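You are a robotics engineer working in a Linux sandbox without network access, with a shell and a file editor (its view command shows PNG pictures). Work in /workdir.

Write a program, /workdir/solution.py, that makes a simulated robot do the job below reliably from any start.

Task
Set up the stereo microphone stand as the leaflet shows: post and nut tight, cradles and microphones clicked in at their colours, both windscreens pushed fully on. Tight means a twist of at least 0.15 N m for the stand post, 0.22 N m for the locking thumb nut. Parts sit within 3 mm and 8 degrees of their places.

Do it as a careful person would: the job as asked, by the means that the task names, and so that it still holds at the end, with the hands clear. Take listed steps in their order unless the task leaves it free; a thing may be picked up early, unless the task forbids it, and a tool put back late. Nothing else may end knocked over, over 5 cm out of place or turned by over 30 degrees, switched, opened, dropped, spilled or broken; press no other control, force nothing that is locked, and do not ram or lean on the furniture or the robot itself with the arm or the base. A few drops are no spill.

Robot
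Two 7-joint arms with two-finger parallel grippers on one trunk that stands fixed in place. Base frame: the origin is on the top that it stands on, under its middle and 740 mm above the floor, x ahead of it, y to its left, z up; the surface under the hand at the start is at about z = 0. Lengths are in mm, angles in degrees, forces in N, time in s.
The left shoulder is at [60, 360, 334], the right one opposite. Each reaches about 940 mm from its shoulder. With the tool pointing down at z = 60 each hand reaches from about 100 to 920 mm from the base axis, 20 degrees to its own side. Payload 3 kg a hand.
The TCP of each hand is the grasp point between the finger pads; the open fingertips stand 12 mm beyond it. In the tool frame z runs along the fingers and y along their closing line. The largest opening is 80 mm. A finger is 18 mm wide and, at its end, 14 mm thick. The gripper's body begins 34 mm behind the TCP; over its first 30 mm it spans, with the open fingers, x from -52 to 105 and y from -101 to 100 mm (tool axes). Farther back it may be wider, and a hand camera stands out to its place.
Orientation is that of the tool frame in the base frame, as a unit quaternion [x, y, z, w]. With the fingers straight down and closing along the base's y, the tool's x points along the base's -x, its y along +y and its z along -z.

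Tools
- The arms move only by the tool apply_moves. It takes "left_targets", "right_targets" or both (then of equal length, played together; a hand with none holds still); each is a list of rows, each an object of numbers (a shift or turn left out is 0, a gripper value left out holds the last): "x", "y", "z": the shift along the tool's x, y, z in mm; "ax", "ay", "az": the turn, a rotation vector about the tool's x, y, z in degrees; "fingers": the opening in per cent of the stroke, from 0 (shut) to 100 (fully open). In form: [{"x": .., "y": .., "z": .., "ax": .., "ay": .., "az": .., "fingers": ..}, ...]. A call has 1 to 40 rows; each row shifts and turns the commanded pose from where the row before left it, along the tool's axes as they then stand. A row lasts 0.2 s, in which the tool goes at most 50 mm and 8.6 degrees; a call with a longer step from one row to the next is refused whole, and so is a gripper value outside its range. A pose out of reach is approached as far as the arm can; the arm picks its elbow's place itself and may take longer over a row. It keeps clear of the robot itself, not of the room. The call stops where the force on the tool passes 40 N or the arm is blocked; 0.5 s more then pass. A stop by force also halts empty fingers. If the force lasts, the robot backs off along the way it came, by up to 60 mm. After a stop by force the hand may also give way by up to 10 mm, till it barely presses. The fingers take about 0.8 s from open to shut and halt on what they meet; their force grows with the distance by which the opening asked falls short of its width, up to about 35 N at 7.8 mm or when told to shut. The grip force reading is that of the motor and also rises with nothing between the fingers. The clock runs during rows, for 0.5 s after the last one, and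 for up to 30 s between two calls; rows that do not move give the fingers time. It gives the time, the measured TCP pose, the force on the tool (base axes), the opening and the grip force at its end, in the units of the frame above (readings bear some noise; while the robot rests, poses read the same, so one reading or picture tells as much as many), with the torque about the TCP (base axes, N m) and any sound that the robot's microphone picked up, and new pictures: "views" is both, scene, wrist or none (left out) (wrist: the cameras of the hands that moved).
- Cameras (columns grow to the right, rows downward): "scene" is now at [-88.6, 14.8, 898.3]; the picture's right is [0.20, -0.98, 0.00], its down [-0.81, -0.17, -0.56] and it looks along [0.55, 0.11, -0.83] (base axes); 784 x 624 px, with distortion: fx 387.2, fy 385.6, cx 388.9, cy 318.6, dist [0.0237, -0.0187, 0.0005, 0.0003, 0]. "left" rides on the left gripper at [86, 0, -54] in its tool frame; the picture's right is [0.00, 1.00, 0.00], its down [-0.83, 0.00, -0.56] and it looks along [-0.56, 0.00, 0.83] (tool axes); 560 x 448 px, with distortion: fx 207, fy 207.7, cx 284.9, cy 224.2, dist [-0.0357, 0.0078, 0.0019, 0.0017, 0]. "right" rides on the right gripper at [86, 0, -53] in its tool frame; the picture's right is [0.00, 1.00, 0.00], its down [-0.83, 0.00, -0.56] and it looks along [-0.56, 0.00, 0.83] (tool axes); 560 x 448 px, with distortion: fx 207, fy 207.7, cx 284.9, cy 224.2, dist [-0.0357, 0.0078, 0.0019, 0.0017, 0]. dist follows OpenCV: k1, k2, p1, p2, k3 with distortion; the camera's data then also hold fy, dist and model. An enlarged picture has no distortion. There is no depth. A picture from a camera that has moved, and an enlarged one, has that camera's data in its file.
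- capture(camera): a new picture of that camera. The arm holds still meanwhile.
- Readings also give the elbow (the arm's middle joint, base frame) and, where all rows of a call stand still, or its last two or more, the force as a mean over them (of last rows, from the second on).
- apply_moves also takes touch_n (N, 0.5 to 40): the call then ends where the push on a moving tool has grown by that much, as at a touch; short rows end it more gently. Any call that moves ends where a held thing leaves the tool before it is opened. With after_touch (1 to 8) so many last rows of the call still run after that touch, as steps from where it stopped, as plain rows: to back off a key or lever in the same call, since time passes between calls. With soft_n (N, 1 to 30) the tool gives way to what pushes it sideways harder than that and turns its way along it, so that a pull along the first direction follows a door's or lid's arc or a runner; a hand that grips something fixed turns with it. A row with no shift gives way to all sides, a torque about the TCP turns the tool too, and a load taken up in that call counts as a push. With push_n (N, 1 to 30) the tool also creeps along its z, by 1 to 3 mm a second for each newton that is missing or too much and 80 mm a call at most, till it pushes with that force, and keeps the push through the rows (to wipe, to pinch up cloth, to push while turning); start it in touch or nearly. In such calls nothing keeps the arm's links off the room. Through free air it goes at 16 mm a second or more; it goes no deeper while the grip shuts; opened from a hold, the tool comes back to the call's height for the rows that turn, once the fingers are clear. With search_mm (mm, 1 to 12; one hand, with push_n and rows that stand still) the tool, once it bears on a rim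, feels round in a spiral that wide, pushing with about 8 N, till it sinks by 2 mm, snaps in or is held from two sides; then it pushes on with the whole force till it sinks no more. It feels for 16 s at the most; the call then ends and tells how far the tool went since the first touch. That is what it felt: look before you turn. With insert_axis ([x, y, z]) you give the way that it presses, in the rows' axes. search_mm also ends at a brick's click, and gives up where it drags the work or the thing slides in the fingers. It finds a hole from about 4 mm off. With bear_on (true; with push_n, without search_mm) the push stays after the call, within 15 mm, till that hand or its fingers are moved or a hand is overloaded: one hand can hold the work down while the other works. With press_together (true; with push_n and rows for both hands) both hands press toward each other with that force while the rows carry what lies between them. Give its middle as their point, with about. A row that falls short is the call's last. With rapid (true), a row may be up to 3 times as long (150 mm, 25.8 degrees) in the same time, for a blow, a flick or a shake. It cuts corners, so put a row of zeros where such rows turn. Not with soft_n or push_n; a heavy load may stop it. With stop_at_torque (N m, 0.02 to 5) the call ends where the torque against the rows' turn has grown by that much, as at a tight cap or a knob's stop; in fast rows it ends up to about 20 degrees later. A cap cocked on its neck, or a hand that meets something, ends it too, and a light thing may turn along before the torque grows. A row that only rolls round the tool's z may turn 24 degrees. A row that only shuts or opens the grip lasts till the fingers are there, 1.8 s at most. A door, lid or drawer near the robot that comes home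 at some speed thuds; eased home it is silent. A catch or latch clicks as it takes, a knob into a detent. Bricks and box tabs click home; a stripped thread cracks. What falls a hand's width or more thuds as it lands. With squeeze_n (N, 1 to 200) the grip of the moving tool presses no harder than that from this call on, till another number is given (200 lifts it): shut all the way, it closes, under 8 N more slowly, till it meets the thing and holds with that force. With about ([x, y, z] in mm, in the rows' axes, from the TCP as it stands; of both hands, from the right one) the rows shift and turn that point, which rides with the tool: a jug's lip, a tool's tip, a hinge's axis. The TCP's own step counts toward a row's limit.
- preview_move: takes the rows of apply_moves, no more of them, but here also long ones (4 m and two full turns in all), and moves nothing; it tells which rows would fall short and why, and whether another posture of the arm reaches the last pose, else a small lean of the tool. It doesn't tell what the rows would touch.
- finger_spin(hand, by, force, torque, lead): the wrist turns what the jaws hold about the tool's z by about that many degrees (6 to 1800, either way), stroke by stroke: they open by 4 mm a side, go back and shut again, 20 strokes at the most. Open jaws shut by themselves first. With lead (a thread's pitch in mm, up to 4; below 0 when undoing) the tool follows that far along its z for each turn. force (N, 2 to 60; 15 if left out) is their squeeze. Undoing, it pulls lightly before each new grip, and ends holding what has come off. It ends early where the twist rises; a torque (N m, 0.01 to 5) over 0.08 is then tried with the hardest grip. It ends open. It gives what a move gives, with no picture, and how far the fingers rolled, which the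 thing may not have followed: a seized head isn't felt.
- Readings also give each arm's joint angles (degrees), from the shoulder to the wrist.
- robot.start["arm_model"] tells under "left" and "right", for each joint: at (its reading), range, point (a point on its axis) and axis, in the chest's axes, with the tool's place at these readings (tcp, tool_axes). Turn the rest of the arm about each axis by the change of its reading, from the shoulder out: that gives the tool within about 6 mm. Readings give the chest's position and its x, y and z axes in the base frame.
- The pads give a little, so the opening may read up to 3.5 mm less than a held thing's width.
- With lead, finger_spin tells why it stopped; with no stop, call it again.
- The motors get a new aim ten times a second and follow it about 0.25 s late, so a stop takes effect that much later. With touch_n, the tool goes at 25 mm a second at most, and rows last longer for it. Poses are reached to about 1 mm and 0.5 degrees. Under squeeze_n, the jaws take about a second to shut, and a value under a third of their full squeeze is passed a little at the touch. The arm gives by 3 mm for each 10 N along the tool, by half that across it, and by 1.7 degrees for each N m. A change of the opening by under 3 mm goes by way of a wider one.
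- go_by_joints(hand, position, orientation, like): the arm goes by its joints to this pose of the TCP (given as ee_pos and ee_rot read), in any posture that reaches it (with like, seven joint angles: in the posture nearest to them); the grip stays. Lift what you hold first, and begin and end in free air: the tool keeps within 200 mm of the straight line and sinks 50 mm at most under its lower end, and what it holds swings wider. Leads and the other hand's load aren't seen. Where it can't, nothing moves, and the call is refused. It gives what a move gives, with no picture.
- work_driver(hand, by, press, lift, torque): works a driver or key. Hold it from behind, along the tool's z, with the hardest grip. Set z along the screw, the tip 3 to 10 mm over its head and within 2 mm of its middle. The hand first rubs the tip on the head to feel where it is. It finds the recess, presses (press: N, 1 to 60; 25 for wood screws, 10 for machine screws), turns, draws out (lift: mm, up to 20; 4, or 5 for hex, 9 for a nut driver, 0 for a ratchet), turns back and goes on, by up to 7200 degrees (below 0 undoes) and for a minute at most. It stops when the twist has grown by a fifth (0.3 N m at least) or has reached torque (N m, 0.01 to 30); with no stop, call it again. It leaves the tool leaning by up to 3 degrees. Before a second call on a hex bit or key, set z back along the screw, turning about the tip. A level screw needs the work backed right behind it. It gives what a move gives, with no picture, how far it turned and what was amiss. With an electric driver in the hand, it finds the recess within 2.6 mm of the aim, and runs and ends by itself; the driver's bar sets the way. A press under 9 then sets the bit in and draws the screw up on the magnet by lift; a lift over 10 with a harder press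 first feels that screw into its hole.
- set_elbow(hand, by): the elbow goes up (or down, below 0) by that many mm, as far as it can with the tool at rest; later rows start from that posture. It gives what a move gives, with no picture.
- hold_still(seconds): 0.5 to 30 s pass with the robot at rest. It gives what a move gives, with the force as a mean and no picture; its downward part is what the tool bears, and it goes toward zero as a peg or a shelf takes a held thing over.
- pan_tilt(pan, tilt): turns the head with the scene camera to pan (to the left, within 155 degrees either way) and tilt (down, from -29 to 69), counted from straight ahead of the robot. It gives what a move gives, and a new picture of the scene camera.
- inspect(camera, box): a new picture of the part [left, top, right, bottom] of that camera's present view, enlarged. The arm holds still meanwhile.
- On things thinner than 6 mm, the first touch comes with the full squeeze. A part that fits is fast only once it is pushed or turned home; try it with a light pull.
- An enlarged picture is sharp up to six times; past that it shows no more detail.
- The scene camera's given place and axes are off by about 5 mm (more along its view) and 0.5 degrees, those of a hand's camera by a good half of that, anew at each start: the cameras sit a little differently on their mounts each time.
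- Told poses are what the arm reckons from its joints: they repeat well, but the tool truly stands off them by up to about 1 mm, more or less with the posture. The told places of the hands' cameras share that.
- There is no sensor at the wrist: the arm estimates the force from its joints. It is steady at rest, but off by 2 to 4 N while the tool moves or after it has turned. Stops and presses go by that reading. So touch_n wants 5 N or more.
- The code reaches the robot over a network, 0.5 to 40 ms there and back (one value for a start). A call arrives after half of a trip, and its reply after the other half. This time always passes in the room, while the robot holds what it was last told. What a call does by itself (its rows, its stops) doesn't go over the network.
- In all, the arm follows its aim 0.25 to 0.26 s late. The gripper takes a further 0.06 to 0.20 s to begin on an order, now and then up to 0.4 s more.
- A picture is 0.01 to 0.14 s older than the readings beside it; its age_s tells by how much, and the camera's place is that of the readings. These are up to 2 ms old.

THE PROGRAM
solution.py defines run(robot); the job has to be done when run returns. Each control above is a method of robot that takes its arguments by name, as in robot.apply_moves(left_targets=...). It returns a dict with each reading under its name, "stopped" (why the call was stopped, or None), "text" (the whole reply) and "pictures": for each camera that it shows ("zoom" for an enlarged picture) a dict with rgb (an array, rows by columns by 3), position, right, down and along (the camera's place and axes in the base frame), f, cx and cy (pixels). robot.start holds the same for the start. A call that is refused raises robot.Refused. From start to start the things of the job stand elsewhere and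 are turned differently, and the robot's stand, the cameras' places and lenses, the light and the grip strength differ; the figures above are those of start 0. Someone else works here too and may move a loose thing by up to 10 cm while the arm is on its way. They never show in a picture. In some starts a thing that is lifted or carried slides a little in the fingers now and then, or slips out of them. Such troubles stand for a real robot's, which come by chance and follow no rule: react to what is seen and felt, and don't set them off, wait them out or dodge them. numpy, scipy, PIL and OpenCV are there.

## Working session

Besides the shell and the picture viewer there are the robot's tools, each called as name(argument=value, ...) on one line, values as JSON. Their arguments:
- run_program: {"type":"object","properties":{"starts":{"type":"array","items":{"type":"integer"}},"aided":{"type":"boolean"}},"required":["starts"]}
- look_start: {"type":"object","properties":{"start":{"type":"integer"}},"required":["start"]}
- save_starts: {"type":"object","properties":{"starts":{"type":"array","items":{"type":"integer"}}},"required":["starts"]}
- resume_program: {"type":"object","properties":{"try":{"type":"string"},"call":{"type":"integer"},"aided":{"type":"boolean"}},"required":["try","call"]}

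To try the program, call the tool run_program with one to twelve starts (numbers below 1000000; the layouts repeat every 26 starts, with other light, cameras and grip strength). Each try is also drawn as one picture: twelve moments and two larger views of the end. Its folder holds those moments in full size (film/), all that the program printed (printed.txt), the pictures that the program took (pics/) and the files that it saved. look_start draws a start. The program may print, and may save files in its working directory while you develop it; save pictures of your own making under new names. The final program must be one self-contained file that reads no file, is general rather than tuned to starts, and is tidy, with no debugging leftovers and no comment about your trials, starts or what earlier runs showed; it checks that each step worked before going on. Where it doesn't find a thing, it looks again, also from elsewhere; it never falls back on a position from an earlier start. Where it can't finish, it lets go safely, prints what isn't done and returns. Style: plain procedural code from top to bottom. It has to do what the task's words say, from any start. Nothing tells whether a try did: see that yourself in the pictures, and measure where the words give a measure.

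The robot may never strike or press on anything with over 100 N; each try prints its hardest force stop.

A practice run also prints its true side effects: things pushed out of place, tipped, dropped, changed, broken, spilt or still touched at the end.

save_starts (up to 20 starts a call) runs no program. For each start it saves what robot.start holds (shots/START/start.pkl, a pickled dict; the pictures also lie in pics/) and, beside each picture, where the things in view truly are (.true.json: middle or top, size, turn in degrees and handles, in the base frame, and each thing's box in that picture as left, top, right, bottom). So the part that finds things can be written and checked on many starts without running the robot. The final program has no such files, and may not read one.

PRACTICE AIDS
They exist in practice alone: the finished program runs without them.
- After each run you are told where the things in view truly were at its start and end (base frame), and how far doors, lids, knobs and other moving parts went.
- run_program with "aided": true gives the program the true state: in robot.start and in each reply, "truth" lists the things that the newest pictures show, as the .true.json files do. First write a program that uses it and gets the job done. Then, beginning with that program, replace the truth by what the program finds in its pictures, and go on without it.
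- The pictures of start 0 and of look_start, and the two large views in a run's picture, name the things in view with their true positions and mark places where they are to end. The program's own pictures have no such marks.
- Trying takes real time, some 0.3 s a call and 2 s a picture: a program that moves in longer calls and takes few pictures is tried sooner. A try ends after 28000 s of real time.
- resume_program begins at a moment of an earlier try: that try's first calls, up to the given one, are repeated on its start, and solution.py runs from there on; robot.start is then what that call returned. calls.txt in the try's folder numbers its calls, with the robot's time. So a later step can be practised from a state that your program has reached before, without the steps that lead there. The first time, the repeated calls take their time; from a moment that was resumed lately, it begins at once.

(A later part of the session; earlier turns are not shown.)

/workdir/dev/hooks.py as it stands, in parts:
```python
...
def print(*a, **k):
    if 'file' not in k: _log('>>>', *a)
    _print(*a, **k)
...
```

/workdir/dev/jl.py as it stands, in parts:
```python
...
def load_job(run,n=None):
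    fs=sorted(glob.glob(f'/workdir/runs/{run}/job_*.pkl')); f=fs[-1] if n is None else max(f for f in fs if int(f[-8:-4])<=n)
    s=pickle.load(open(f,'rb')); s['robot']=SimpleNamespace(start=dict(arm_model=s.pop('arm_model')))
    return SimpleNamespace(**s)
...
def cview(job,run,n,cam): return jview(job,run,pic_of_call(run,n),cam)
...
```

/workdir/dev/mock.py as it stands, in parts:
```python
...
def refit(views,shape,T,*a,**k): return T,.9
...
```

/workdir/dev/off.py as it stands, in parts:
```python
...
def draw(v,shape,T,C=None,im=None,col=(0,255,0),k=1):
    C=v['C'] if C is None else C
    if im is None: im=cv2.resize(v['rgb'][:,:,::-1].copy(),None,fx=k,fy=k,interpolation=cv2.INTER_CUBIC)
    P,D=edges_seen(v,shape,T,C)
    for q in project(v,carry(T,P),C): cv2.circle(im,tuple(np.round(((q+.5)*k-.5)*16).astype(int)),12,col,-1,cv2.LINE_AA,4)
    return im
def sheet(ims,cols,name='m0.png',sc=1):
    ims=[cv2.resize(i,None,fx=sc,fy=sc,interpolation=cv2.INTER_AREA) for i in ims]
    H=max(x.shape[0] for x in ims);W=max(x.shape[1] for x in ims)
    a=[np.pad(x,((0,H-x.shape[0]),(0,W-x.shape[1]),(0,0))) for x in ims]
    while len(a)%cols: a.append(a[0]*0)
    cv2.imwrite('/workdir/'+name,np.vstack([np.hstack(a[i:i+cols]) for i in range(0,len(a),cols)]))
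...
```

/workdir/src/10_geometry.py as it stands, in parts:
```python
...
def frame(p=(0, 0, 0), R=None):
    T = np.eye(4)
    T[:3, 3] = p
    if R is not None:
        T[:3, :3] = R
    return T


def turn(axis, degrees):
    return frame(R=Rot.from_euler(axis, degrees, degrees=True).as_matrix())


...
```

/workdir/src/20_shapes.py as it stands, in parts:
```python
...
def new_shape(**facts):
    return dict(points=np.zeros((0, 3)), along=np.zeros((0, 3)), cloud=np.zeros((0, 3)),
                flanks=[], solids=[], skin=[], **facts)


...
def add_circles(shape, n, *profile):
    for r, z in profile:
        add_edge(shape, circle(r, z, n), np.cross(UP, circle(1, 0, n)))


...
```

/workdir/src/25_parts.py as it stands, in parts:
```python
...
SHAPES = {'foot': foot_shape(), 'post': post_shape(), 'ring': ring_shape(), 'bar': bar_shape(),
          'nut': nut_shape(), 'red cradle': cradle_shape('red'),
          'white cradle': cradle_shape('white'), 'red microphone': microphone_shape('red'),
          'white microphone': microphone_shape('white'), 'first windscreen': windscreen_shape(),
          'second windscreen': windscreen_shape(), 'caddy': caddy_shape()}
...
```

```bash
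cd /workdir; cat dev/jl.py; cat dev/off.py; cat mont.py; ls runs/030_start80 | head -20; ls runs/030_start80/film
```

```text
exec(open('/workdir/dev/off.py').read())
def load_job(run,n=None):
    fs=sorted(glob.glob(f'/workdir/runs/{run}/job_*.pkl')); f=fs[-1] if n is None else max(f for f in fs if int(f[-8:-4])<=n)
    s=pickle.load(open(f,'rb')); s['robot']=SimpleNamespace(start=dict(arm_model=s.pop('arm_model')))
    return SimpleNamespace(**s)
def jview(job,run,n,cam):
    v=mkview(f'/workdir/runs/{run}/pics/{n:03d}_zoom'); v['C']=frame(job.offset[cam])@v['C']@job.fix[cam]; v['board tone']=job.tone[cam]
    v['screens']=[(SHAPES[k],inv(job.place[k])) for k in job.stand]; return v
def pics(run):
    out=[]
    for f in sorted(glob.glob(f'/workdir/runs/{run}/pics/*_zoom.json'),key=lambda f:int(f.split('/')[-1].split('_')[0])):
        out.append((int(f.split('/')[-1].split('_')[0]),np.array(json.load(open(f))['position'])))
    return out
def pic_of_call(run,n):
    k=sum(1 for l in open(f'/workdir/runs/{run}/calls.txt') if 'inspect' in l and int(l.split()[0])<=n)
    return pics(run)[k-1][0]
def cview(job,run,n,cam): return jview(job,run,pic_of_call(run,n),cam)
def show_search(job,views,name,reach=8):
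    for finds in searches(job,views,name,reach):
        finds=sorted(finds,key=lambda f:-f[0])[:2]
        print('   ',' | '.join(f"{s:.2f} {middle(SHAPES[name],T).round().astype(int)} tilt{angle(T[:3,2],UP):.0f} b{bearing(T[:3,2]):.0f}" for s,T in finds))
import glob,pickle,json,time
for f in sorted(glob.glob('/workdir/src/*.py')): exec(compile(open(f).read(),f,'exec'))
np.set_printoptions(suppress=True,linewidth=200,precision=2)
def mkview(p):
    if isinstance(p,str):
        q=json.load(open(p+'.json')); q['rgb']=cv2.imread(p+'.png')[:,:,::-1].copy(); p=q
        if 'dist' in p: p['dist']=np.array(p['dist'])
    return told_view(p)
def draw(v,shape,T,C=None,im=None,col=(0,255,0),k=1):
    C=v['C'] if C is None else C
    if im is None: im=cv2.resize(v['rgb'][:,:,::-1].copy(),None,fx=k,fy=k,interpolation=cv2.INTER_CUBIC)
    P,D=edges_seen(v,shape,T,C)
    for q in project(v,carry(T,P),C): cv2.circle(im,tuple(np.round(((q+.5)*k-.5)*16).astype(int)),12,col,-1,cv2.LINE_AA,4)
    return im
def sheet(ims,cols,name='m0.png',sc=1):
    ims=[cv2.resize(i,None,fx=sc,fy=sc,interpolation=cv2.INTER_AREA) for i in ims]
    H=max(x.shape[0] for x in ims);W=max(x.shape[1] for x in ims)
    a=[np.pad(x,((0,H-x.shape[0]),(0,W-x.shape[1]),(0,0))) for x in ims]
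    while len(a)%cols: a.append(a[0]*0)
    cv2.imwrite('/workdir/'+name,np.vstack([np.hstack(a[i:i+cols]) for i in range(0,len(a),cols)]))
def load_close(f):
    vs,n,T,axes,reach,give=pickle.load(open(f,'rb'))
    for v in vs: v['screens']=[(SHAPES[s] if isinstance(s,str) else s,b) for s,b in v['screens']]
    return vs,SHAPES[n],T,axes,reach,give
import sys,cv2,numpy as np
# usage: mont.py out cols scale [rot] files...
out,cols,sc=sys.argv[1],int(sys.argv[2]),float(sys.argv[3]); fs=sys.argv[4:]
rot=fs[0]=='rot'
if rot: fs=fs[1:]
a=[]
for f in fs:
    x=cv2.imread(f)
    if rot: x=cv2.rotate(x,cv2.ROTATE_180)
    x=cv2.resize(x,None,fx=sc,fy=sc,interpolation=cv2.INTER_AREA if sc<1 else cv2.INTER_CUBIC)
    cv2.putText(x,'/'.join(f.replace('/pics','').split('/')[-2:])[:-4],(3,14),0,0.45,(0,255,255),1); a.append(x)
H=max(x.shape[0] for x in a);W=max(x.shape[1] for x in a)
a=[np.pad(x,((0,H-x.shape[0]),(0,W-x.shape[1]),(0,0))) for x in a]
while len(a)%cols: a.append(a[0]*0)
cv2.imwrite(out,np.vstack([np.hstack(a[i:i+cols]) for i in range(0,len(a),cols)]))
calls.txt
close_0074.pkl
close_0098.pkl
close_0120.pkl
close_0141.pkl
close_0169.pkl
close_0198.pkl
close_0199.pkl
close_0227.pkl
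close_0258.pkl
close_0259.pkl
close_0289.pkl
close_0312.pkl
close_0313.pkl
close_0331.pkl
close_0372.pkl
close_0373.pkl
close_0386.pkl
close_0401.pkl
close_0418.pkl
00_0s.png
01_58s.png
02_117s.png
03_146s.png
04_215s.png
05_266s.png
06_370s.png
07_520s.png
08_642s.png
09_876s.png
10_1272s.png
11_1612s.png
```

```bash
cd /workdir; awk '/DROP nut/{f=1} f' runs/030_start80/log.txt | cut -c1-260 | head -48
```

```text
[350 649s]   DROP nut 19
[351 650s] >>> Setback: (dropped the nut).
[354 655s] ===== nut real 2495
[358 655s]   TRUE nut[530,257,17]/-141/180
[358 655s]   afresh nut [529.7 256.8   9. ] z[0. 0. 1.] xb-0.0 [0.64, 0.63, 0.63, 0.63, 0.61] 12.3s
[360 670s]   near nut 0.68 [530.1 258.1   4.1] z[ 0.01 -0.01  1.  ] xb0.0 moved [ 0.4  1.2 -4.9]
[360 670s]   afresh nut [530.1 258.1   4.1] z[ 0.01 -0.01  1.  ] xb0.0 [0.69, 0.67, 0.5, 0.34, 0.3] 0.9s
[360 670s]   plan nut left 5.2 [530.1 258.1  22.2] z[ 0. -0. -1.] xb165.0 (51.5, 31.5) 0.1s
[362 672s]   plan nut left 4.6 [530.4 258.1  22.2] z[ 0. -0. -1.] xb165.0 (51.5, 31.5) 0.1s
[366 679s]   closed 30.8 [ 0.26  0.19 -0.17  0.01  0.11  0.07] [-0.7, 0.0, 0.7]
[372 685s]   close post 2 0.72 [443.5  70.   40.4] z[0. 0. 1.] xb-29.8 d [-0.8 -0.   0.2  0.   0.  -0. ] 0.1s
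[373 685s]   close nut 1 0.75 [458.5  94.3 177.7] z[ 0.   -0.01  1.  ] xb-14.6 d [-0.1  0.3  0.4 -0.   0.4 -0. ] 0.1s
[378 690s]   feed 9 4.7 -> 4.8 [443.1  70.1 165.6] z[ 0. -0. -1.] xb150.1 [0.3, -1.2, 1.6]
[379 746s]   ! finger_spin ['fingers rolled: 900.0', 'strokes: 6']
[380 811s]   ! finger_spin ['fingers rolled: 900.0', 'strokes: 6']
[381 876s]   ! finger_spin ['fingers rolled: 900.0', 'strokes: 6']
[386 880s]   close nut 2 0.59 [444.5  69.1 146.8] z[0. 0. 1.] xb-29.8 d [ 1.  -0.9 -0.6  0.   0.  -0. ] 0.2s
[386 880s]   CONFIRM nut [ 1.31 -0.31 -0.61]
[386 880s] >>> Setback: the nut does not get tight.
[390 890s] ===== nut real 2887
[391 890s]   move_stand [444.1  69.7   9.5] z[-0.  0.  1.] xb-32.8
[391 890s]   STAND MOVED [444.1  69.7   9.5] z[-0.  0.  1.] xb-32.8
[394 890s]   TRUE bar[444,68,148]/-33/0 nut[443,69,154]/14/180
[401 900s]   close nut 2 0.64 [443.8  69.2 141.9] z[-0.  0.  1.] xb-32.8 d [-0.7  0.2 -4.9 -0.  -0.  -0. ] 0.2s
[409 909s]   closed 30.8 [ 0.23  0.13 -0.01 -0.    0.   -0.17] [-2.4, 0.3, 0.4]
[410 973s]   ! finger_spin ['fingers rolled: 900.0', 'strokes: 6']
[411 1037s]   ! finger_spin ['fingers rolled: 760.0', 'strokes: 5']
[412 1111s]   ! finger_spin ['fingers rolled: 900.0', 'strokes: 6']
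[415 1125s]   ! apply_moves ['the left upper arm leant on something, up to 7 N']
[417 1126s]   ! apply_moves ['the left upper arm leant on something, up to 5 N']
[418 1126s]   close nut 2 0.54 [443.6  69.8 146.4] z[-0.  0.  1.] xb-32.8 d [ 0.1 -0.2 -0.9 -0.  -0.  -0. ] 0.1s
[418 1126s]   CONFIRM nut [ 0.21 -0.14 -0.95]
[418 1126s] >>> Setback: the nut does not get tight.
[419 1129s]   ! apply_moves ['the left upper arm leant on something, up to 10 N']
[422 1137s] ===== nut real 3329
[426 1137s]   TRUE ring[443,68,134]/102/0 bar[443,68,148]/106/0 nut[443,69,154]/-103/180
[433 1146s]   close nut 2 0.66 [443.1  69.8 142.2] z[-0.  0.  1.] xb-32.8 d [-0.5 -0.  -4.2 -0.  -0.  -0. ] 0.1s
[437 1152s]   closed 30.6 [ 0.08  0.13  0.11 -0.33 -0.25  0.09] [-0.6, -0.5, 1.2]
[438 1207s]   ! finger_spin ['fingers rolled: 900.0', 'strokes: 6']
[439 1272s]   ! finger_spin ['fingers rolled: 900.0', 'strokes: 6']
[440 1336s]   ! finger_spin ['fingers rolled: 900.0', 'strokes: 6']
[445 1340s]   close nut 2 0.52 [443.6  69.3 146.5] z[-0.  0.  1.] xb-32.8 d [ 0.  -0.7 -0.9 -0.  -0.  -0. ] 0.2s
[445 1340s]   CONFIRM nut [ 0.43 -0.59 -0.87]
[445 1340s] >>> Setback: the nut does not get tight.
[449 1351s] ===== nut real 3797
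[450 1351s]   move_stand [444.1  69.7   9.5] z[0. 0. 1.] xb-44.8
[450 1351s]   STAND MOVED [444.1  69.7   9.5] z[0. 0. 1.] xb-44.8
[453 1351s]   TRUE ring[443,68,134]/21/0 bar[444,68,148]/-45/0 nut[443,69,154]/-108/180
```

```bash
cd /workdir; awk '/DROP nut/{f=1} f' runs/030_start82/log.txt | cut -c1-260 | head -36
```

```text
[193 489s]   DROP nut 18
[194 490s] >>> Setback: (dropped the nut).
[197 495s] ===== nut real 2522
[201 495s]   TRUE nut[524,270,17]/-122/180
[201 495s]   afresh nut [523.  266.4   4. ] z[0. 0. 1.] xb-180.0 [0.7, 0.65, 0.63, 0.62, 0.62] 14.4s
[201 495s]   afresh red cradle [467.2 249.7   9. ] z[-0.01  0.    1.  ] xb-15.5 [0.8, 0.77, 0.66, 0.59, 0.42] 12.2s
[201 495s]   afresh first windscreen [ 394.5 -172.5   31.7] z[1.   0.01 0.  ] xb-179.5 [0.77, 0.5, 0.45, 0.4, 0.4] 8.8s
[201 495s]   afresh second windscreen [ 395.1 -231.8   31.6] z[1.   0.01 0.01] xb-179.3 [0.79, 0.5, 0.45, 0.39, 0.39] 7.3s
[203 527s]   near nut 0.58 [525.2 270.2   7.7] z[-0.08  0.02  1.  ] xb-180.0 moved [1.5 3.9 3.7]
[203 527s]   afresh nut [524.  270.5   3.8] z[ 0.   -0.01  1.  ] xb0.0 [0.7, 0.66, 0.57, 0.56, 0.45] 0.7s
[203 527s]   plan nut left 4.1 [524.  270.5  22.2] z[ 0. -0. -1.] xb-180.0 (51.5, 31.5) 0.1s
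[205 530s]   plan nut left 3.6 [524.1 270.1  22.2] z[ 0. -0. -1.] xb-180.0 (51.5, 31.5) 0.1s
[213 540s]   closed 31.2 [ 0.26 -0.19 -0.22  0.11 -0.34  0.12] [-0.4, 1.2, 0.7]
[219 546s]   close post 2 0.81 [501.1  66.6  39.8] z[0. 0. 1.] xb-23.7 d [-1.   0.1 -0.3  0.   0.  -0. ] 0.1s
[220 546s]   close nut 1 0.69 [520.2  87.8 177. ] z[ 0. -0.  1.] xb-38.4 d [-0.2 -0.3  0.2  0.1  0.2 -0. ] 0.1s
[226 552s]   feed 9 4.7 -> 5.2 [500.8  67.  165.1] z[ 0.01 -0.01 -1.  ] xb141.2 [0.8, -0.8, 2.3]
[227 606s]   ! finger_spin ['fingers rolled: 900.0', 'strokes: 6']
[228 668s]   ! finger_spin ['fingers rolled: 900.0', 'strokes: 6']
[229 731s]   ! finger_spin ['fingers rolled: 900.0', 'strokes: 6']
[234 735s]   close nut 2 0.42 [501.2  66.3 146. ] z[0. 0. 1.] xb-23.7 d [ 0.1 -0.3 -0.8  0.   0.  -0. ] 0.2s
[234 735s]   CONFIRM nut [ 0.23 -0.22 -0.79]
[234 735s] >>> Setback: the nut does not get tight.
[238 746s] ===== nut real 2953
[239 746s]   move_stand [502.7  67.3   8.9] z[ 0. -0.  1.] xb-26.7
[239 746s]   STAND MOVED [502.7  67.3   8.9] z[ 0. -0.  1.] xb-26.7
[242 746s]   TRUE ring[502,67,134]/-103/0 bar[502,66,148]/-26/0 nut[501,66,154]/6/180
[242 746s]   afresh red cradle [467.2 249.6   8.9] z[-0.01  0.    1.  ] xb-15.8 [0.74, 0.71, 0.65, 0.59, 0.48] 10.8s
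[242 746s]   afresh first windscreen [ 394.5 -172.5   31.6] z[1.   0.01 0.  ] xb-179.5 [0.77, 0.5, 0.45, 0.4, 0.4] 8.5s
[242 746s]   afresh second windscreen [ 395.1 -231.8   31.5] z[1.   0.01 0.01] xb-179.3 [0.78, 0.5, 0.45, 0.41, 0.4] 7.8s
[249 782s]   close nut 2 0.48 [500.7  66.3 145.6] z[ 0. -0.  1.] xb-26.7 d [-0.6 -0.1 -0.4 -0.   0.  -0. ] 0.2s
[253 788s]   closed 30.8 [-0.01  0.07  0.18  0.03  0.11  0.08] [2.1, -0.1, -0.5]
[254 841s]   ! finger_spin ['fingers rolled: 900.0', 'strokes: 6']
[255 904s]   ! finger_spin ['fingers rolled: 900.0', 'strokes: 6']
[256 967s]   ! finger_spin ['fingers rolled: 900.0', 'strokes: 6']
[261 971s]   close nut 2 0.35 [501.8  66.  146.8] z[ 0. -0.  1.] xb-26.7 d [ 0.7 -0.7  0.  -0.   0.  -0. ] 0.1s
[261 971s]   CONFIRM nut [ 0.91 -0.35  0.01]
```

```bash
cd /workdir; cat > dev/t1.py <<'E'
exec(open('/workdir/dev/jl.py').read())
ims=[]
for run,ns in (('030_start80',(360,362)),('030_start82',(203,205))):
    job=load_job(run,ns[0])
    for n in ns:
        v=cview(job,run,n,'left'); 
        c={'030_start80':(530.3,258,25),'030_start82':(524,270.3,25)}[run]
        T=frame(c)@turn('x',180)
        im=draw(v,SHAPES['nut'],T,k=1); draw(v,SHAPES['nut']['telltale'],T,im=im,col=(0,0,255))
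        ims+= [v['rgb'][:,:,::-1],im]
sheet(ims,4,sc=0.8)
E
python3 dev/t1.py
```

```text
(no output)
```

View /workdir/m0.png

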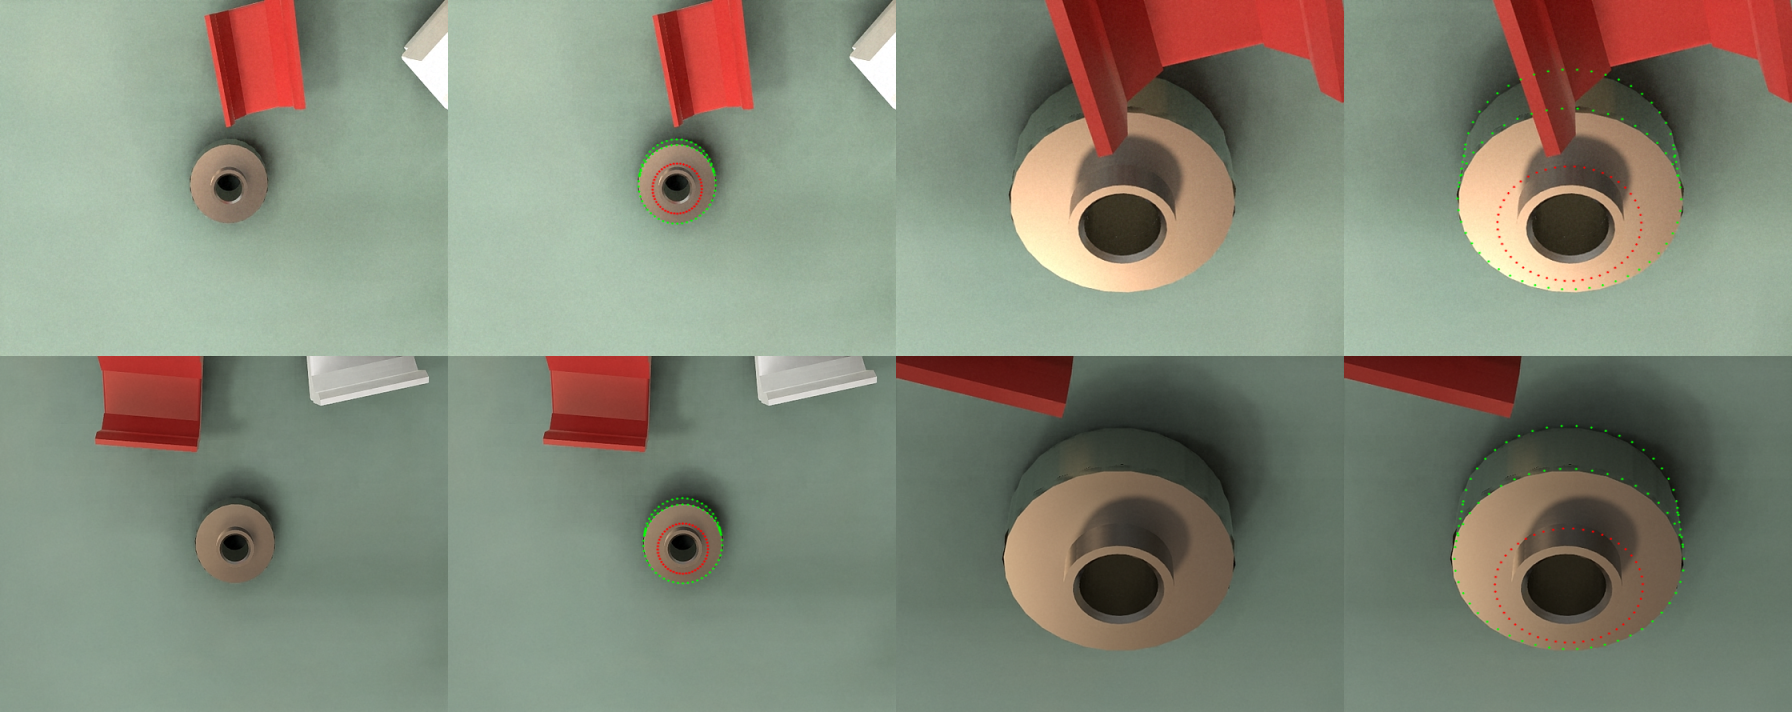

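```bash
cd /workdir; cat > dev/t1.py <<'E'
exec(open('/workdir/dev/jl.py').read())
ims=[]
for run,ns in (('030_start80',(360,362)),('030_start82',(203,205))):
    job=load_job(run,ns[0])
    vs=[cview(job,run,n,'left') for n in ns]
    c={'030_start80':(530.3,258,25),'030_start82':(524,270.3,25)}[run]
    T=frame(c)@turn('x',180)
    T,m=refit(vs,SHAPES['nut'],T,(3,3,3,1,1,0),(2,1,0.7)); print(T[:3,3],m)
    for r in np.arange(5,8.1,0.2):
        s=new_shape(); add_circles(s,48,(r,0))
        print(round(r,1),[round(refit([v],s,T,(.3,.3,.01,0,0,0),(0.5,0.3),T)[1],2) for v in vs])
E
python3 dev/t1.py | paste - - - - ; for s in 74 78 83; do echo "#### $s"; awk '/DROP post/{f=1} f' runs/030_start$s/log.txt | cut -c1-200 | grep -v "windscreen\|=====" | head -22; done
```

```text
[530.39 258.13  25.82] 0.82811636	5.0 [np.float32(0.64), np.float32(0.68)]	5.2 [np.float32(0.68), np.float32(0.85)]	5.4 [np.float32(0.54), np.float32(0.51)]
5.6 [np.float32(0.53), np.float32(0.37)]	5.8 [np.float32(0.59), np.float32(0.72)]	6.0 [np.float32(0.84), np.float32(0.83)]	6.2 [np.float32(0.82), np.float32(1.0)]
6.4 [np.float32(0.51), np.float32(0.49)]	6.6 [np.float32(0.55), np.float32(0.36)]	6.8 [np.float32(0.45), np.float32(0.12)]	7.0 [np.float32(0.22), np.float32(0.08)]
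7.2 [np.float32(0.4), np.float32(0.51)]	7.4 [np.float32(0.69), np.float32(0.54)]	7.6 [np.float32(0.67), np.float32(0.58)]	7.8 [np.float32(0.51), np.float32(0.49)]
8.0 [np.float32(0.39), np.float32(0.47)]	[524.16 270.02  25.32] 0.54885715	5.0 [np.float32(0.57), np.float32(0.56)]	5.2 [np.float32(0.27), np.float32(0.83)]
5.4 [np.float32(0.54), np.float32(0.53)]	5.6 [np.float32(0.68), np.float32(0.4)]	5.8 [np.float32(0.77), np.float32(0.59)]	6.0 [np.float32(0.86), np.float32(0.74)]
6.2 [np.float32(0.86), np.float32(0.99)]	6.4 [np.float32(0.4), np.float32(0.58)]	6.6 [np.float32(0.39), np.float32(0.37)]	6.8 [np.float32(0.49), np.float32(0.07)]
7.0 [np.float32(0.36), np.float32(0.36)]	7.2 [np.float32(0.37), np.float32(0.47)]	7.4 [np.float32(0.77), np.float32(0.49)]	7.6 [np.float32(0.75), np.float32(0.49)]
7.8 [np.float32(0.58), np.float32(0.46)]	8.0 [np.float32(0.54), np.float32(0.42)]		
#### 74
[55 133s]   DROP post 13
[56 134s] >>> Setback: (dropped the post).
[63 139s]   TRUE post[327,-35,11]/180/90
[63 139s]   afresh post None [0.52, 0.48, 0.46, 0.44, 0.43] 28.9s
[85 192s]   afresh post [398.1 265.5  38. ] z[-0.    1.    0.01] xb-89.8 [0.66, 0.63, 0.59, 0.58, 0.57] 71.4s
[87 224s]   near post 0.48 [393.1 265.   34.2] z[0.03 1.   0.08] xb-92.2 moved [-2.8 -0.7  0.1]
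[87 224s]   afresh post None [0.52, 0.43, 0.34, 0.31, 0.28] 3.5s
[87 224s] >>> Setback: the post is not where it was.
[94 232s]   TRUE 
[94 232s]   afresh post None [0.45, 0.45, 0.44, 0.43, 0.41] 35.5s
[116 286s]   afresh post None [0.6, 0.59, 0.58, 0.53, 0.52] 70.0s
[116 286s] >>> Setback: the post is not to be seen.
[122 318s]   TRUE 
[122 318s]   afresh post None [0.5, 0.48, 0.46, 0.46, 0.41] 30.5s
[144 372s]   afresh post [398.2 265.7  38. ] z[-0.01  1.    0.02] xb-89.6 [0.65, 0.63, 0.59, 0.56, 0.55] 76.9s
[146 403s]   near post 0.52 [392.2 264.8  35.2] z[0.04 1.   0.07] xb-92.4 moved [-3.3 -1.1  0.3]
[146 403s]   afresh post None [0.53, 0.37, 0.3, 0.3, 0.25] 3.5s
[146 403s] >>> Setback: the post is not where it was.
[153 410s]   TRUE 
[153 410s]   afresh post None [0.52, 0.46, 0.46, 0.44, 0.43] 32.0s
[175 465s]   afresh post None [0.69, 0.62, 0.59, 0.58, 0.57] 70.6s
[175 465s] >>> Setback: the post is not to be seen.
#### 78
[51 131s]   DROP post 1
[52 132s] >>> Setback: (dropped the post).
[59 138s]   TRUE wind[412,-155,32]/88/90 post[481,-106,26]/23/90 micr[532,-135,24]/-147/12
[59 138s]   afresh post [397.3 256.5  32.8] z[ 0.01  1.   -0.  ] xb89.6 [0.61, 0.59, 0.56, 0.54, 0.4] 24.2s
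[59 138s]   afresh bar None [0.89, 0.49, 0.17] 5.1s
[61 170s]   near post 0.51 [392.6 265.   31.5] z[0.02 0.99 0.13] xb-91.7 moved [-3.8  8.   5.8]
[61 170s]   afresh post None [0.51, 0.51] 3.2s
[61 170s] >>> Setback: the post is not where it was.
[68 177s]   TRUE 
[68 177s]   afresh post [397.2 240.4  32.8] z[ 0.01  1.   -0.  ] xb89.7 [0.62, 0.59, 0.55, 0.54, 0.42] 29.8s
[68 177s]   afresh bar None [0.89, 0.5, 0.13] 5.3s
[70 209s]   near post 0.33 [397.1 247.7  35.2] z[-0.05  1.    0.01] xb-87.2 moved [-3.2  7.2  3. ]
[70 209s]   afresh post None [0.48, 0.42, 0.17] 3.1s
[70 209s] >>> Setback: the post is not where it was.
[77 217s]   TRUE 
[77 217s]   afresh post [397.2 335.2  32.8] z[ 0.01 -1.   -0.  ] xb-89.8 [0.62, 0.56, 0.56, 0.53, 0.43] 30.8s
[99 270s]   afresh post [398.  265.6  37.7] z[-0.01  1.    0.03] xb-89.4 [0.71, 0.66, 0.62, 0.6, 0.59] 68.7s
[99 270s]   afresh bar [399.7 301.1  21. ] z[0. 0. 1.] xb89.4 [0.89, 0.5, 0.17] 4.8s
[101 302s]   near post 0.46 [393.9 265.2  34.3] z[-0.02  1.    0.08] xb-89.0 moved [-4.5 -0.5 -0.4]
[101 302s]   afresh post None [0.44, 0.38, 0.25] 3.3s
[101 302s] >>> Setback: the post is not where it was.
[108 309s]   TRUE 
#### 83
[57 130s]   DROP post 12
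[58 132s] >>> Setback: (dropped the post).
[65 137s]   TRUE post[442,-155,25]/163/90 micr[549,-359,23]/-4/12
[65 137s]   afresh post [ 426.  -209.1   20.8] z[0.31 0.95 0.  ] xb-107.7 [0.65, 0.64, 0.63, 0.57, 0.57] 29.1s
[65 137s]   afresh white cradle [521.8 324.7   9. ] z[ 0. -0.  1.] xb14.3 [0.78, 0.42, 0.41, 0.4, 0.4] 14.8s
[65 137s]   afresh red microphone [ 545.  -353.2   23.9] z[-0.14 -0.99 -0.  ] xb-98.0 [0.73, 0.32, 0.25, 0.25] 5.8s
[67 170s]   near post 0.53 [ 420.7 -208.2   23.3] z[ 0.31  0.95 -0.02] xb71.9 moved [-4.9  0.8  1.4]
[67 170s]   afresh post None [0.54, 0.53, 0.35, 0.34, 0.32] 7.4s
[67 170s] >>> Setback: the post is not where it was.
[74 181s]   TRUE 
[74 181s]   afresh post [ 450.  -122.    25.8] z[-0.28 -0.96 -0.  ] xb-106.3 [0.67, 0.63, 0.6, 0.59, 0.56] 29.5s
[74 181s]   afresh white cradle [521.8 324.7   9. ] z[ 0. -0.  1.] xb14.3 [0.76, 0.41, 0.4, 0.35, 0.35] 15.3s
[74 181s]   afresh red microphone [ 545.1 -353.2   23.9] z[-0.14 -0.99 -0.  ] xb-98.0 [0.73, 0.34, 0.25, 0.25] 5.9s
[76 214s]   near post 0.65 [ 452.2 -122.9   24. ] z[-0.28 -0.96 -0.05] xb-106.1 moved [ 2.4 -0.9 -4.6]
[76 214s]   afresh post [ 452.2 -122.9   24. ] z[-0.28 -0.96 -0.05] xb-106.1 [0.78, 0.76, 0.42, 0.37, 0.36] 7.3s
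[76 214s]   plan post right inf None (None, None) 0.1s
[76 214s] >>> Setback: the right hand has no room to take the post.
[83 226s]   TRUE 
[83 226s]   near post 0.55 [ 447.3 -120.9   24. ] z[-0.26 -0.96 -0.05] xb-105.2 moved [-4.   1.7  0. ]
[83 226s]   afresh post [ 450.  -122.    25.8] z[-0.28 -0.96 -0.  ] xb-106.3 [0.66, 0.61, 0.58, 0.56, 0.56] 29.2s
[83 226s]   afresh white cradle [521.8 324.7   9. ] z[ 0. -0.  1.] xb14.3 [0.76, 0.42, 0.41, 0.38, 0.38] 13.5s
[83 226s]   afresh red microphone [ 545.  -353.2   23.9] z[-0.14 -0.99 -0.  ] xb-98.0 [0.73, 0.31, 0.25, 0.24] 5.5s
```

```bash
cd /workdir; for s in 75 76; do echo "#### $s"; awk '/DROP bar/{f=1} f' runs/030_start$s/log.txt | cut -c1-200 | grep -v "windscreen\|=====" | head -9; done; echo; for s in 81 84; do echo "#### $s"; awk '/DROP red cradle/{f=1} f' runs/030_start$s/log.txt | cut -c1-170 | grep -v "windscreen\|=====\|TRUE $" | head -42; done
```

```text
#### 75
[130 323s]   DROP bar 3
[131 324s] >>> Setback: (dropped the bar).
[139 332s]   TRUE bar[423,315,31]/74/0 rest[444,301,15]/86/0
[139 332s]   afresh bar [425.6 316.1  21. ] z[-0.  0.  1.] xb73.1 [0.86, 0.55, 0.37, 0.35] 9.4s
[139 332s]   afresh red microphone [ 571.2 -287.6   18.9] z[ 0.95 -0.31 -0.01] xb-18.3 [0.77, 0.57, 0.42, 0.42, 0.41] 9.0s
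[141 353s]   near bar 0.72 [422.2 314.9  20.3] z[-0.01 -0.    1.  ] xb73.8 moved [-3.5 -1.3 -0.6]
[141 353s]   afresh bar [422.2 314.9  20.3] z[-0.01 -0.    1.  ] xb73.8 [0.72, 0.44] 2.1s
[141 353s]   plan bar left inf None (None, None) 0.0s
[141 353s] >>> Setback: the left hand has no room to take the bar.
#### 76
[155 336s]   DROP bar 0
[156 337s] >>> Setback: (dropped the bar).
[163 344s]   TRUE bar[385,222,31]/90/0 rest[399,216,15]/93/0
[163 344s]   afresh bar [385.5 221.6  20.9] z[-0.  0.  1.] xb89.4 [0.89, 0.89, 0.13] 6.6s
[165 354s]   near bar 0.85 [384.3 221.8  20.9] z[ 0.   -0.01  1.  ] xb89.5 moved [-1.2  0.1 -0. ]
[165 354s]   plan bar left inf None (None, None) 0.0s
[165 354s] >>> Setback: the left hand has no room to take the bar.
[172 358s]   TRUE 
[174 362s]   near bar 0.84 [384.4 221.6  20.6] z[ 0. -0.  1.] xb89.4 moved [-1.1 -0.1 -0.3]

#### 81
[275 665s]   DROP red cradle 2
[276 666s] >>> Setback: (dropped the red cradle).
[283 672s]   TRUE crad[464,277,28]/-17/0 crad[470,231,26]/115/70
[283 672s]   afresh red cradle [484.7 235.9  25. ] z[-0.91 -0.41 -0.  ] xb-65.8 [0.86, 0.69, 0.65, 0.46, 0.39] 8.6s
[283 672s]   near white cradle 0.34 [476.  275.2   9.1] z[-0.01 -0.    1.  ] xb23.7 moved [ 2.9  7.9 -0. ]
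[283 672s]   afresh white cradle [463.5 274.7   9. ] z[-0.  0.  1.] xb-17.0 [0.88, 0.4, 0.31, 0.24, 0.18] 2.2s
[285 686s]   near white cradle 0.96 [462.4 276.2  10.7] z[0.01 0.01 1.  ] xb-17.2 moved [-1.   1.6  1.7]
[285 686s]   plan white cradle left 0.6 [462.5 276.3  37. ] z[ 0.  0. -1.] xb72.8 (47, 27) 0.0s
[287 689s]   plan white cradle left 0.6 [463.2 276.3  37. ] z[ 0. -0. -1.] xb72.3 (47, 27) 0.0s
[294 698s]   closed 26.6 [-0.01  0.11  0.02 -0.3   0.21  0.03] [0.3, 0.8, -0.3]
[296 700s]   DROP white cradle 20
[297 701s] >>> Setback: (dropped the white cradle).
[305 709s]   TRUE crad[410,341,25]/37/90
[305 709s]   afresh white cradle [421.4 323.   25. ] z[-0.6  0.8  0. ] xb-143.3 [0.9, 0.73, 0.67, 0.46, 0.34] 9.9s
[307 722s]   near red cradle 0.54 [485.6 238.6  26.7] z[-0.89 -0.45  0.06] xb-63.5 moved [1.3 2.1 2.9]
[307 722s]   afresh red cradle None [0.5, 0.42, 0.38, 0.33] 0.8s
[307 722s] >>> Setback: the red cradle is not where it was.
[314 727s]   afresh red cradle [484.7 235.9  25. ] z[-0.91 -0.41 -0.  ] xb-65.8 [0.85, 0.73, 0.65, 0.63, 0.5] 10.6s
[316 740s]   near white cradle 0.88 [420.5 324.9  25.5] z[-0.6   0.8   0.01] xb-143.3 moved [-0.9  1.9  0.7]
[316 740s]   plan white cradle left 63.3 [406.2 344.2  25.2] z[-0.01 -0.   -1.  ] xb126.7 (47, 27) 0.1s
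[318 742s]   plan white cradle left 63.2 [406.6 344.4  25.3] z[-0.02 -0.01 -1.  ] xb126.2 (47, 27) 0.1s
[322 749s]   closed 26.9 [-0.27  0.26  0.18 -0.1   0.09  0.06] [1.0, -0.9, 0.7]
[324 750s]   close white cradle 1 0.82 [420.  325.1  91.5] z[-0.58  0.81 -0.01] xb-144.4 d [ 0.4  0.5 -0.7  0.  -0.9  0.6] 0.1s
[333 762s]   feed 20 -1 -> 0.3 [589.7 334.1  24.4] z[-0. -0. -1.] xb27.0 [-3.3, -2.1, 5.5]
[337 770s]   near white cradle 0.93 [569.  322.6  25.9] z[0.89 0.45 0.  ] xb116.7 moved [-0.4 -0.8  0.3]
[337 770s]   plan white cradle left 35.7 [594.  335.2  25.1] z[-0.63 -0.32 -0.71] xb-153.3 (47, 27) 0.1s
[339 773s]   plan white cradle left 35.6 [595.2 335.7  25.2] z[-0.62 -0.31 -0.72] xb-153.2 (47, 27) 0.1s
[343 779s]   closed 26.6 [ 0.01 -0.43  0.22 -0.21 -0.05 -0.01] [1.7, 0.6, 0.0]
[345 780s]   close white cradle 1 0.79 [570.7 322.9  89.2] z[0.89 0.45 0.05] xb116.5 d [ 0.2 -0.3 -0.7 -0.  -2.   0.2] 0.1s
[354 794s]   feed 20 -1 -> 1.9 [586.4 330.9  37. ] z[ 0.29 -0.57 -0.77] xb117.0 [-2.5, -2.8, 12.2]
[358 802s]   near white cradle 0.86 [584.1 333.8  10. ] z[ 0.01 -0.01  1.  ] xb26.6 moved [-1.6  1.7 -1.4]
[358 802s]   plan white cradle left 0.4 [584.2 333.6  37. ] z[ 0. -0. -1.] xb116.6 (47, 27) 0.0s
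[360 804s]   plan white cradle left 0.4 [584.5 333.6  37. ] z[ 0. -0. -1.] xb116.1 (47, 27) 0.0s
[364 810s]   closed 26.6 [ 0.18  0.45  0.32 -0.29  0.18 -0.11] [-1.0, 0.6, 1.0]
[369 816s]   close bar 2 0.66 [440.8  12.8 139.3] z[-0. -0.  1.] xb-26.2 d [ 0.2  0.5  0.1  0.  -0.  -0.4] 0.5s
[370 816s]   close white cradle 1 0.93 [400.1  33.7 183.9] z[-0.01 -0.02  1.  ] xb-26.3 d [ 0.3  0.6 -0.7 -0.   1.3  0.4] 0.1s
[382 829s]   ! apply_moves ['heard: snap']
[382 829s]   feed 13 -2.5 -> -0.8 [373.3  45.9 175.2] z[-0.   -0.02 -1.  ] xb64.3 [-3.1, -0.4, 7.6]
[388 835s]   close white cradle 2 0.67 [373.6  46.1 148. ] z[-0. -0.  1.] xb-26.1 d [ 0.3 -0.2  0.5  0.1  0.   0.1] 0.3s
[388 835s]   CONFIRM white cradle [ 0.04  0.25 -0.28]
[388 835s] >>> The white cradle is on.
[394 841s]   TRUE crad[373,46,166]/154/0
#### 84
[479 946s]   DROP red cradle 38
[480 948s] >>> Setback: (dropped the red cradle).
[487 954s]   TRUE crad[378,33,23]/49/90
[487 954s]   afresh red cradle [390.3  48.1  22.5] z[-0.62 -0.78 -0.  ] xb-123.9 [0.91, 0.44, 0.31, 0.28, 0.26] 4.5s
[489 961s]   near white cradle 0.96 [468.5 258.2  10.4] z[0. 0. 1.] xb-70.1 moved [-1.9 -0.7  1.4]
[489 961s]   plan white cradle left 0.3 [468.6 258.3  37. ] z[ 0.  0. -1.] xb-160.1 (47, 27) 0.0s
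[491 963s]   plan white cradle left 0.3 [468.7 258.2  37. ] z[ 0. -0. -1.] xb-159.9 (47, 27) 0.0s
[495 969s]   closed 26.6 [-0.21  0.02 -0.05 -0.06  0.34  0.02] [-1.8, -0.5, -0.3]
[497 972s]   DROP white cradle 36
[498 973s] >>> Setback: (dropped the white cradle).
[505 978s]   TRUE crad[498,280,25]/102/90
[505 978s]   afresh white cradle [480.7 276.8  25. ] z[0.98 0.2  0.  ] xb101.5 [0.9, 0.52, 0.47, 0.35, 0.31] 11.7s
[507 993s]   near red cradle 0.76 [390.   48.6  24. ] z[-0.62 -0.79 -0.01] xb-121.4 moved [-0.2  0.5  1.3]
[507 993s]   afresh red cradle [390.   48.6  24. ] z[-0.62 -0.79 -0.01] xb-121.4 [0.76, 0.61, 0.61, 0.39, 0.39] 1.1s
[507 993s]   plan red cradle left inf None (None, None) 0.1s
[507 993s] >>> Setback: the left hand has no room to take the red cradle.
[516 1003s]   near white cradle 0.84 [479.  275.6  26.2] z[ 0.98  0.21 -0.  ] xb102.0 moved [-1.7 -1.1  1.1]
[516 1003s]   plan white cradle left 36.7 [506.4 281.4  26.6] z[-0.69 -0.18 -0.7 ] xb-170.5 (47, 27) 0.1s
[518 1005s]   plan white cradle left 36.5 [507.7 281.7  26.5] z[-0.68 -0.17 -0.71] xb-170.3 (47, 27) 0.1s
[523 1012s]   closed 26.6 [ 0.05 -0.52  0.1  -0.13 -0.35  0.24] [0.6, -0.3, 1.9]
[525 1014s]   close white cradle 1 0.97 [479.4 275.7  91.4] z[0.98 0.2  0.01] xb101.6 d [ 1.  -0.8 -0.7 -0.  -0.3  0.3] 0.1s
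[534 1027s]   feed 20 -1 -> 1.8 [562.8 230.3  38.6] z[ 0.16 -0.55 -0.82] xb105.7 [-1.4, 0.9, 10.2]
[538 1034s]   near white cradle 0.80 [560.5 238.3  10.9] z[ 0.04 -0.11  0.99] xb17.7 moved [-1.2  3.5 -1.6]
[538 1034s]   afresh white cradle [561.3 236.    9.9] z[ 0. -0.  1.] xb15.8 [0.98] 0.2s
[538 1034s]   plan white cradle left 0.3 [561.4 236.   37. ] z[ 0. -0. -1.] xb105.8 (47, 27) 0.0s
[540 1037s]   plan white cradle left 0.3 [561.3 236.2  37. ] z[ 0. -0. -1.] xb105.9 (47, 27) 0.0s
[548 1046s]   closed 26.6 [-0.05  0.05 -0.35  0.18 -0.14 -0.07] [-0.5, 0.0, 0.8]
[554 1053s]   close bar 2 0.76 [466.5 -27.3 139.6] z[-0. -0.  1.] xb20.3 d [-1.2  0.7 -0.3  0.  -0.   0.6] 0.4s
[555 1053s]   close white cradle 1 0.83 [424.6 -43.7 184.7] z[ 0.01 -0.03  1.  ] xb20.3 d [-0.5  0.1 -1.1  0.   1.5  0. ] 0.1s
[563 1062s]   ! apply_moves ['heard: snap']
[563 1062s]   feed 13 -2.5 -> -0.9 [396.  -53.  175.8] z[ 0.01 -0.03 -1.  ] xb110.4 [-3.6, 2.0, 7.3]
[569 1068s]   close white cradle 2 0.74 [395.8 -52.8 148.5] z[-0. -0.  1.] xb20.6 d [-0.3  0.3  0.8 -0.  -0.   0.3] 0.2s
[569 1068s]   CONFIRM white cradle [-0.09  0.59 -0.1 ]
[569 1068s] >>> The white cradle is on.
[575 1073s]   TRUE crad[396,-54,166]/20/0
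[577 1077s]   near red cradle 0.76 [390.   48.6  24.1] z[-0.62 -0.78 -0.01] xb-117.6 moved [-0.1  0.4  1.1]
[577 1077s]   afresh red cradle [390.   48.6  24.1] z[-0.62 -0.78 -0.01] xb-117.6 [0.78, 0.63, 0.55, 0.52, 0.28] 0.9s
[577 1077s]   plan red cradle left inf None (None, None) 0.1s
[577 1077s] >>> Setback: the left hand has no room to take the red cradle.
[586 1087s]   near red cradle 0.84 [390.   48.6  24.1] z[-0.62 -0.78 -0.01] xb-113.2 moved [-0.1  0.5  1.1]
[586 1087s]   plan red cradle left inf None (None, None) 0.1s
[586 1087s] >>> Setback: the left hand has no room to take the red cradle.
```

```bash
cd /workdir; awk '/The white cradle is on/{f=1} f' runs/030_start81/log.txt | cut -c1-190 | grep -v "windscreen\|=====\|TRUE $" | head -24; for s in 79 81 84 73; do echo "## $s"; grep -n -B3 "was stopped\|has met" runs/030_start$s/log.txt | cut -c1-260 | head -9; done; python3 mont.py m0.png 3 0.62 $(for s in 74 78 83 75 81 84; do ls runs/030_start$s/film/11_*; done)
```

```text
[388 835s] >>> The white cradle is on.
[394 841s]   TRUE crad[373,46,166]/154/0
[394 841s]   afresh red cradle [484.7 235.8  25. ] z[-0.91 -0.41 -0.  ] xb-65.8 [0.85, 0.72, 0.65, 0.65, 0.47] 10.2s
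[396 854s]   near red cradle 0.48 [485.7 238.9  26. ] z[-0.89 -0.45  0.07] xb-63.3 moved [1.4 2.3 2.4]
[396 854s]   afresh red cradle None [0.48, 0.42, 0.4, 0.38] 0.9s
[396 854s] >>> Setback: the red cradle is not where it was.
[403 859s]   afresh red cradle [484.7 235.9  25. ] z[-0.91 -0.41 -0.  ] xb-65.7 [0.84, 0.74, 0.65, 0.64, 0.49] 10.7s
[425 894s]   afresh red cradle [483.9 238.6  25.6] z[-0.87 -0.5   0.02] xb-59.9 [0.56, 0.55, 0.54, 0.54, 0.54] 16.4s
[427 913s]   near red cradle 0.49 [483.8 237.8  26. ] z[-0.89 -0.45  0.06] xb-62.9 moved [-0.5  0.   1.2]
[427 913s]   afresh red cradle [462.5 229.3   8.1] z[ 0.03 -0.04  1.  ] xb-65.1 [0.57, 0.54, 0.45, 0.42] 1.0s
[427 913s]   plan red cradle left 0.5 [463.  228.5  37. ] z[ 0. -0. -1.] xb-155.0 (47, 27) 0.0s
[429 916s]   plan red cradle left 1.1 [467.4 229.1  34.2] z[-0.13 -0.07 -0.99] xb-156.9 (47, 27) 0.0s
[435 925s]   closed 26.9 [-0.1   0.05 -0.14  0.11 -0.05  0.2 ] [0.6, -1.8, 0.7]
[437 927s]   ! apply_moves ['stopped in row 3 (left hand): the held thing left the tool; the commanded pose is now the measured one']
[437 927s] >>> Setback: the red cradle slipped out of the fingers.
[444 932s]   TRUE crad[455,180,23]/29/90
[444 932s]   afresh red cradle [470.2 188.7  22.5] z[-0.84 -0.55 -0.  ] xb141.7 [0.96, 0.95, 0.89, 0.86, 0.56] 6.2s
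[446 942s]   near red cradle 0.83 [469.2 189.9  24.9] z[-0.83 -0.56 -0.03] xb-158.6 moved [-0.9  1.   1.7]
[446 942s]   plan red cradle left inf None (None, None) 0.1s
[446 942s] >>> Setback: the left hand has no room to take the red cradle.
[455 949s]   near red cradle 0.90 [469.9 190.   23.3] z[-0.84 -0.55 -0.  ] xb144.3 moved [-0.1  1.3  0. ]
[455 949s]   plan red cradle left inf None (None, None) 0.1s
[455 949s] >>> Setback: the left hand has no room to take the red cradle.
[464 957s]   near red cradle 0.84 [469.2 190.   25.4] z[-0.83 -0.55 -0.04] xb-161.9 moved [-0.9  1.1  2. ]
## 79
166-[333 820s]   close white cradle 1 0.87 [574.2 206.6  88.8] z[ 0.42 -0.91 -0.02] xb-65.1 d [ 0.  -0.3 -0.9 -0.1  0.5  0. ] 0.1s
167-[342 831s]   feed 20 -1 -> 0.5 [584.7 356.3  22.2] z[ 0. -0. -1.] xb179.6 [-1.6, -0.8, 3.5]
168-[343 832s]   ! apply_moves ['stopped in row 1 (left hand): the force on the tool passed its limit at 40 N (the readings are from after the stop); the commanded pose is now the measured one']
169:[343 832s] >>> Setback: the left arm was stopped in row 1 (left hand): the force on the tool passed its limit at 40 N (the readings are from after the stop); the commanded pose is now the measured one.
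## 81
64-[106 307s]   plan ring left 0.4 [511.7 175.2  22.2] z[ 0.  0. -1.] xb150.0 (52, 32) 0.0s
65-[108 308s]   plan ring left 0.4 [511.7 175.5  22.2] z[ 0. -0. -1.] xb150.0 (52, 32) 0.0s
66-[116 317s]   ! apply_moves ['stopped in row 1 (left hand): the force on the tool passed its limit at 40 N (the readings are from after the stop); the commanded pose is now the measured one']
67:[117 318s] >>> Setback: the left arm was stopped in row 1 (left hand): the force on the tool passed its limit at 40 N (the readings are from after the stop); the commanded pose is now the measured one.
## 84
128-[338 682s]   plan ring left 0.6 [555.6 267.4  22.2] z[-0.  0. -1.] xb165.0 (52, 32) 0.0s
129-[340 684s]   plan ring left 0.6 [555.5 267.4  22.2] z[ 0. -0. -1.] xb165.0 (52, 32) 0.0s
130-[344 690s]   ! apply_moves ['stopped in row 1 (left hand): the force on the tool passed its limit at 40 N (the readings are from after the stop); the commanded pose is now the measured one']
131:[345 691s] >>> Setback: the left arm was stopped in row 1 (left hand): the force on the tool passed its limit at 40 N (the readings are from after the stop); the commanded pose is now the measured one.
## 73
204-[424 1022s]   close red cradle 2 0.92 [662.7  41.9 146.8] z[-0.  0.  1.] xb-19.2 d [ 0.3 -0.2 -0.4 -0.  -0.  -0. ] 0.2s
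205-[424 1022s]   close red microphone 2 0.87 [663.   41.1 179.2] z[-0.33 -0.95  0.01] xb66.2 d [ 0.3 -0.7 -1.7 -0.4  0.1  0.1] 0.4s
206-[424 1022s]   CONFIRM red microphone [-0.1  -0.56 -0.03]
207:[426 1025s] >>> Setback: the right hand has met something.
```

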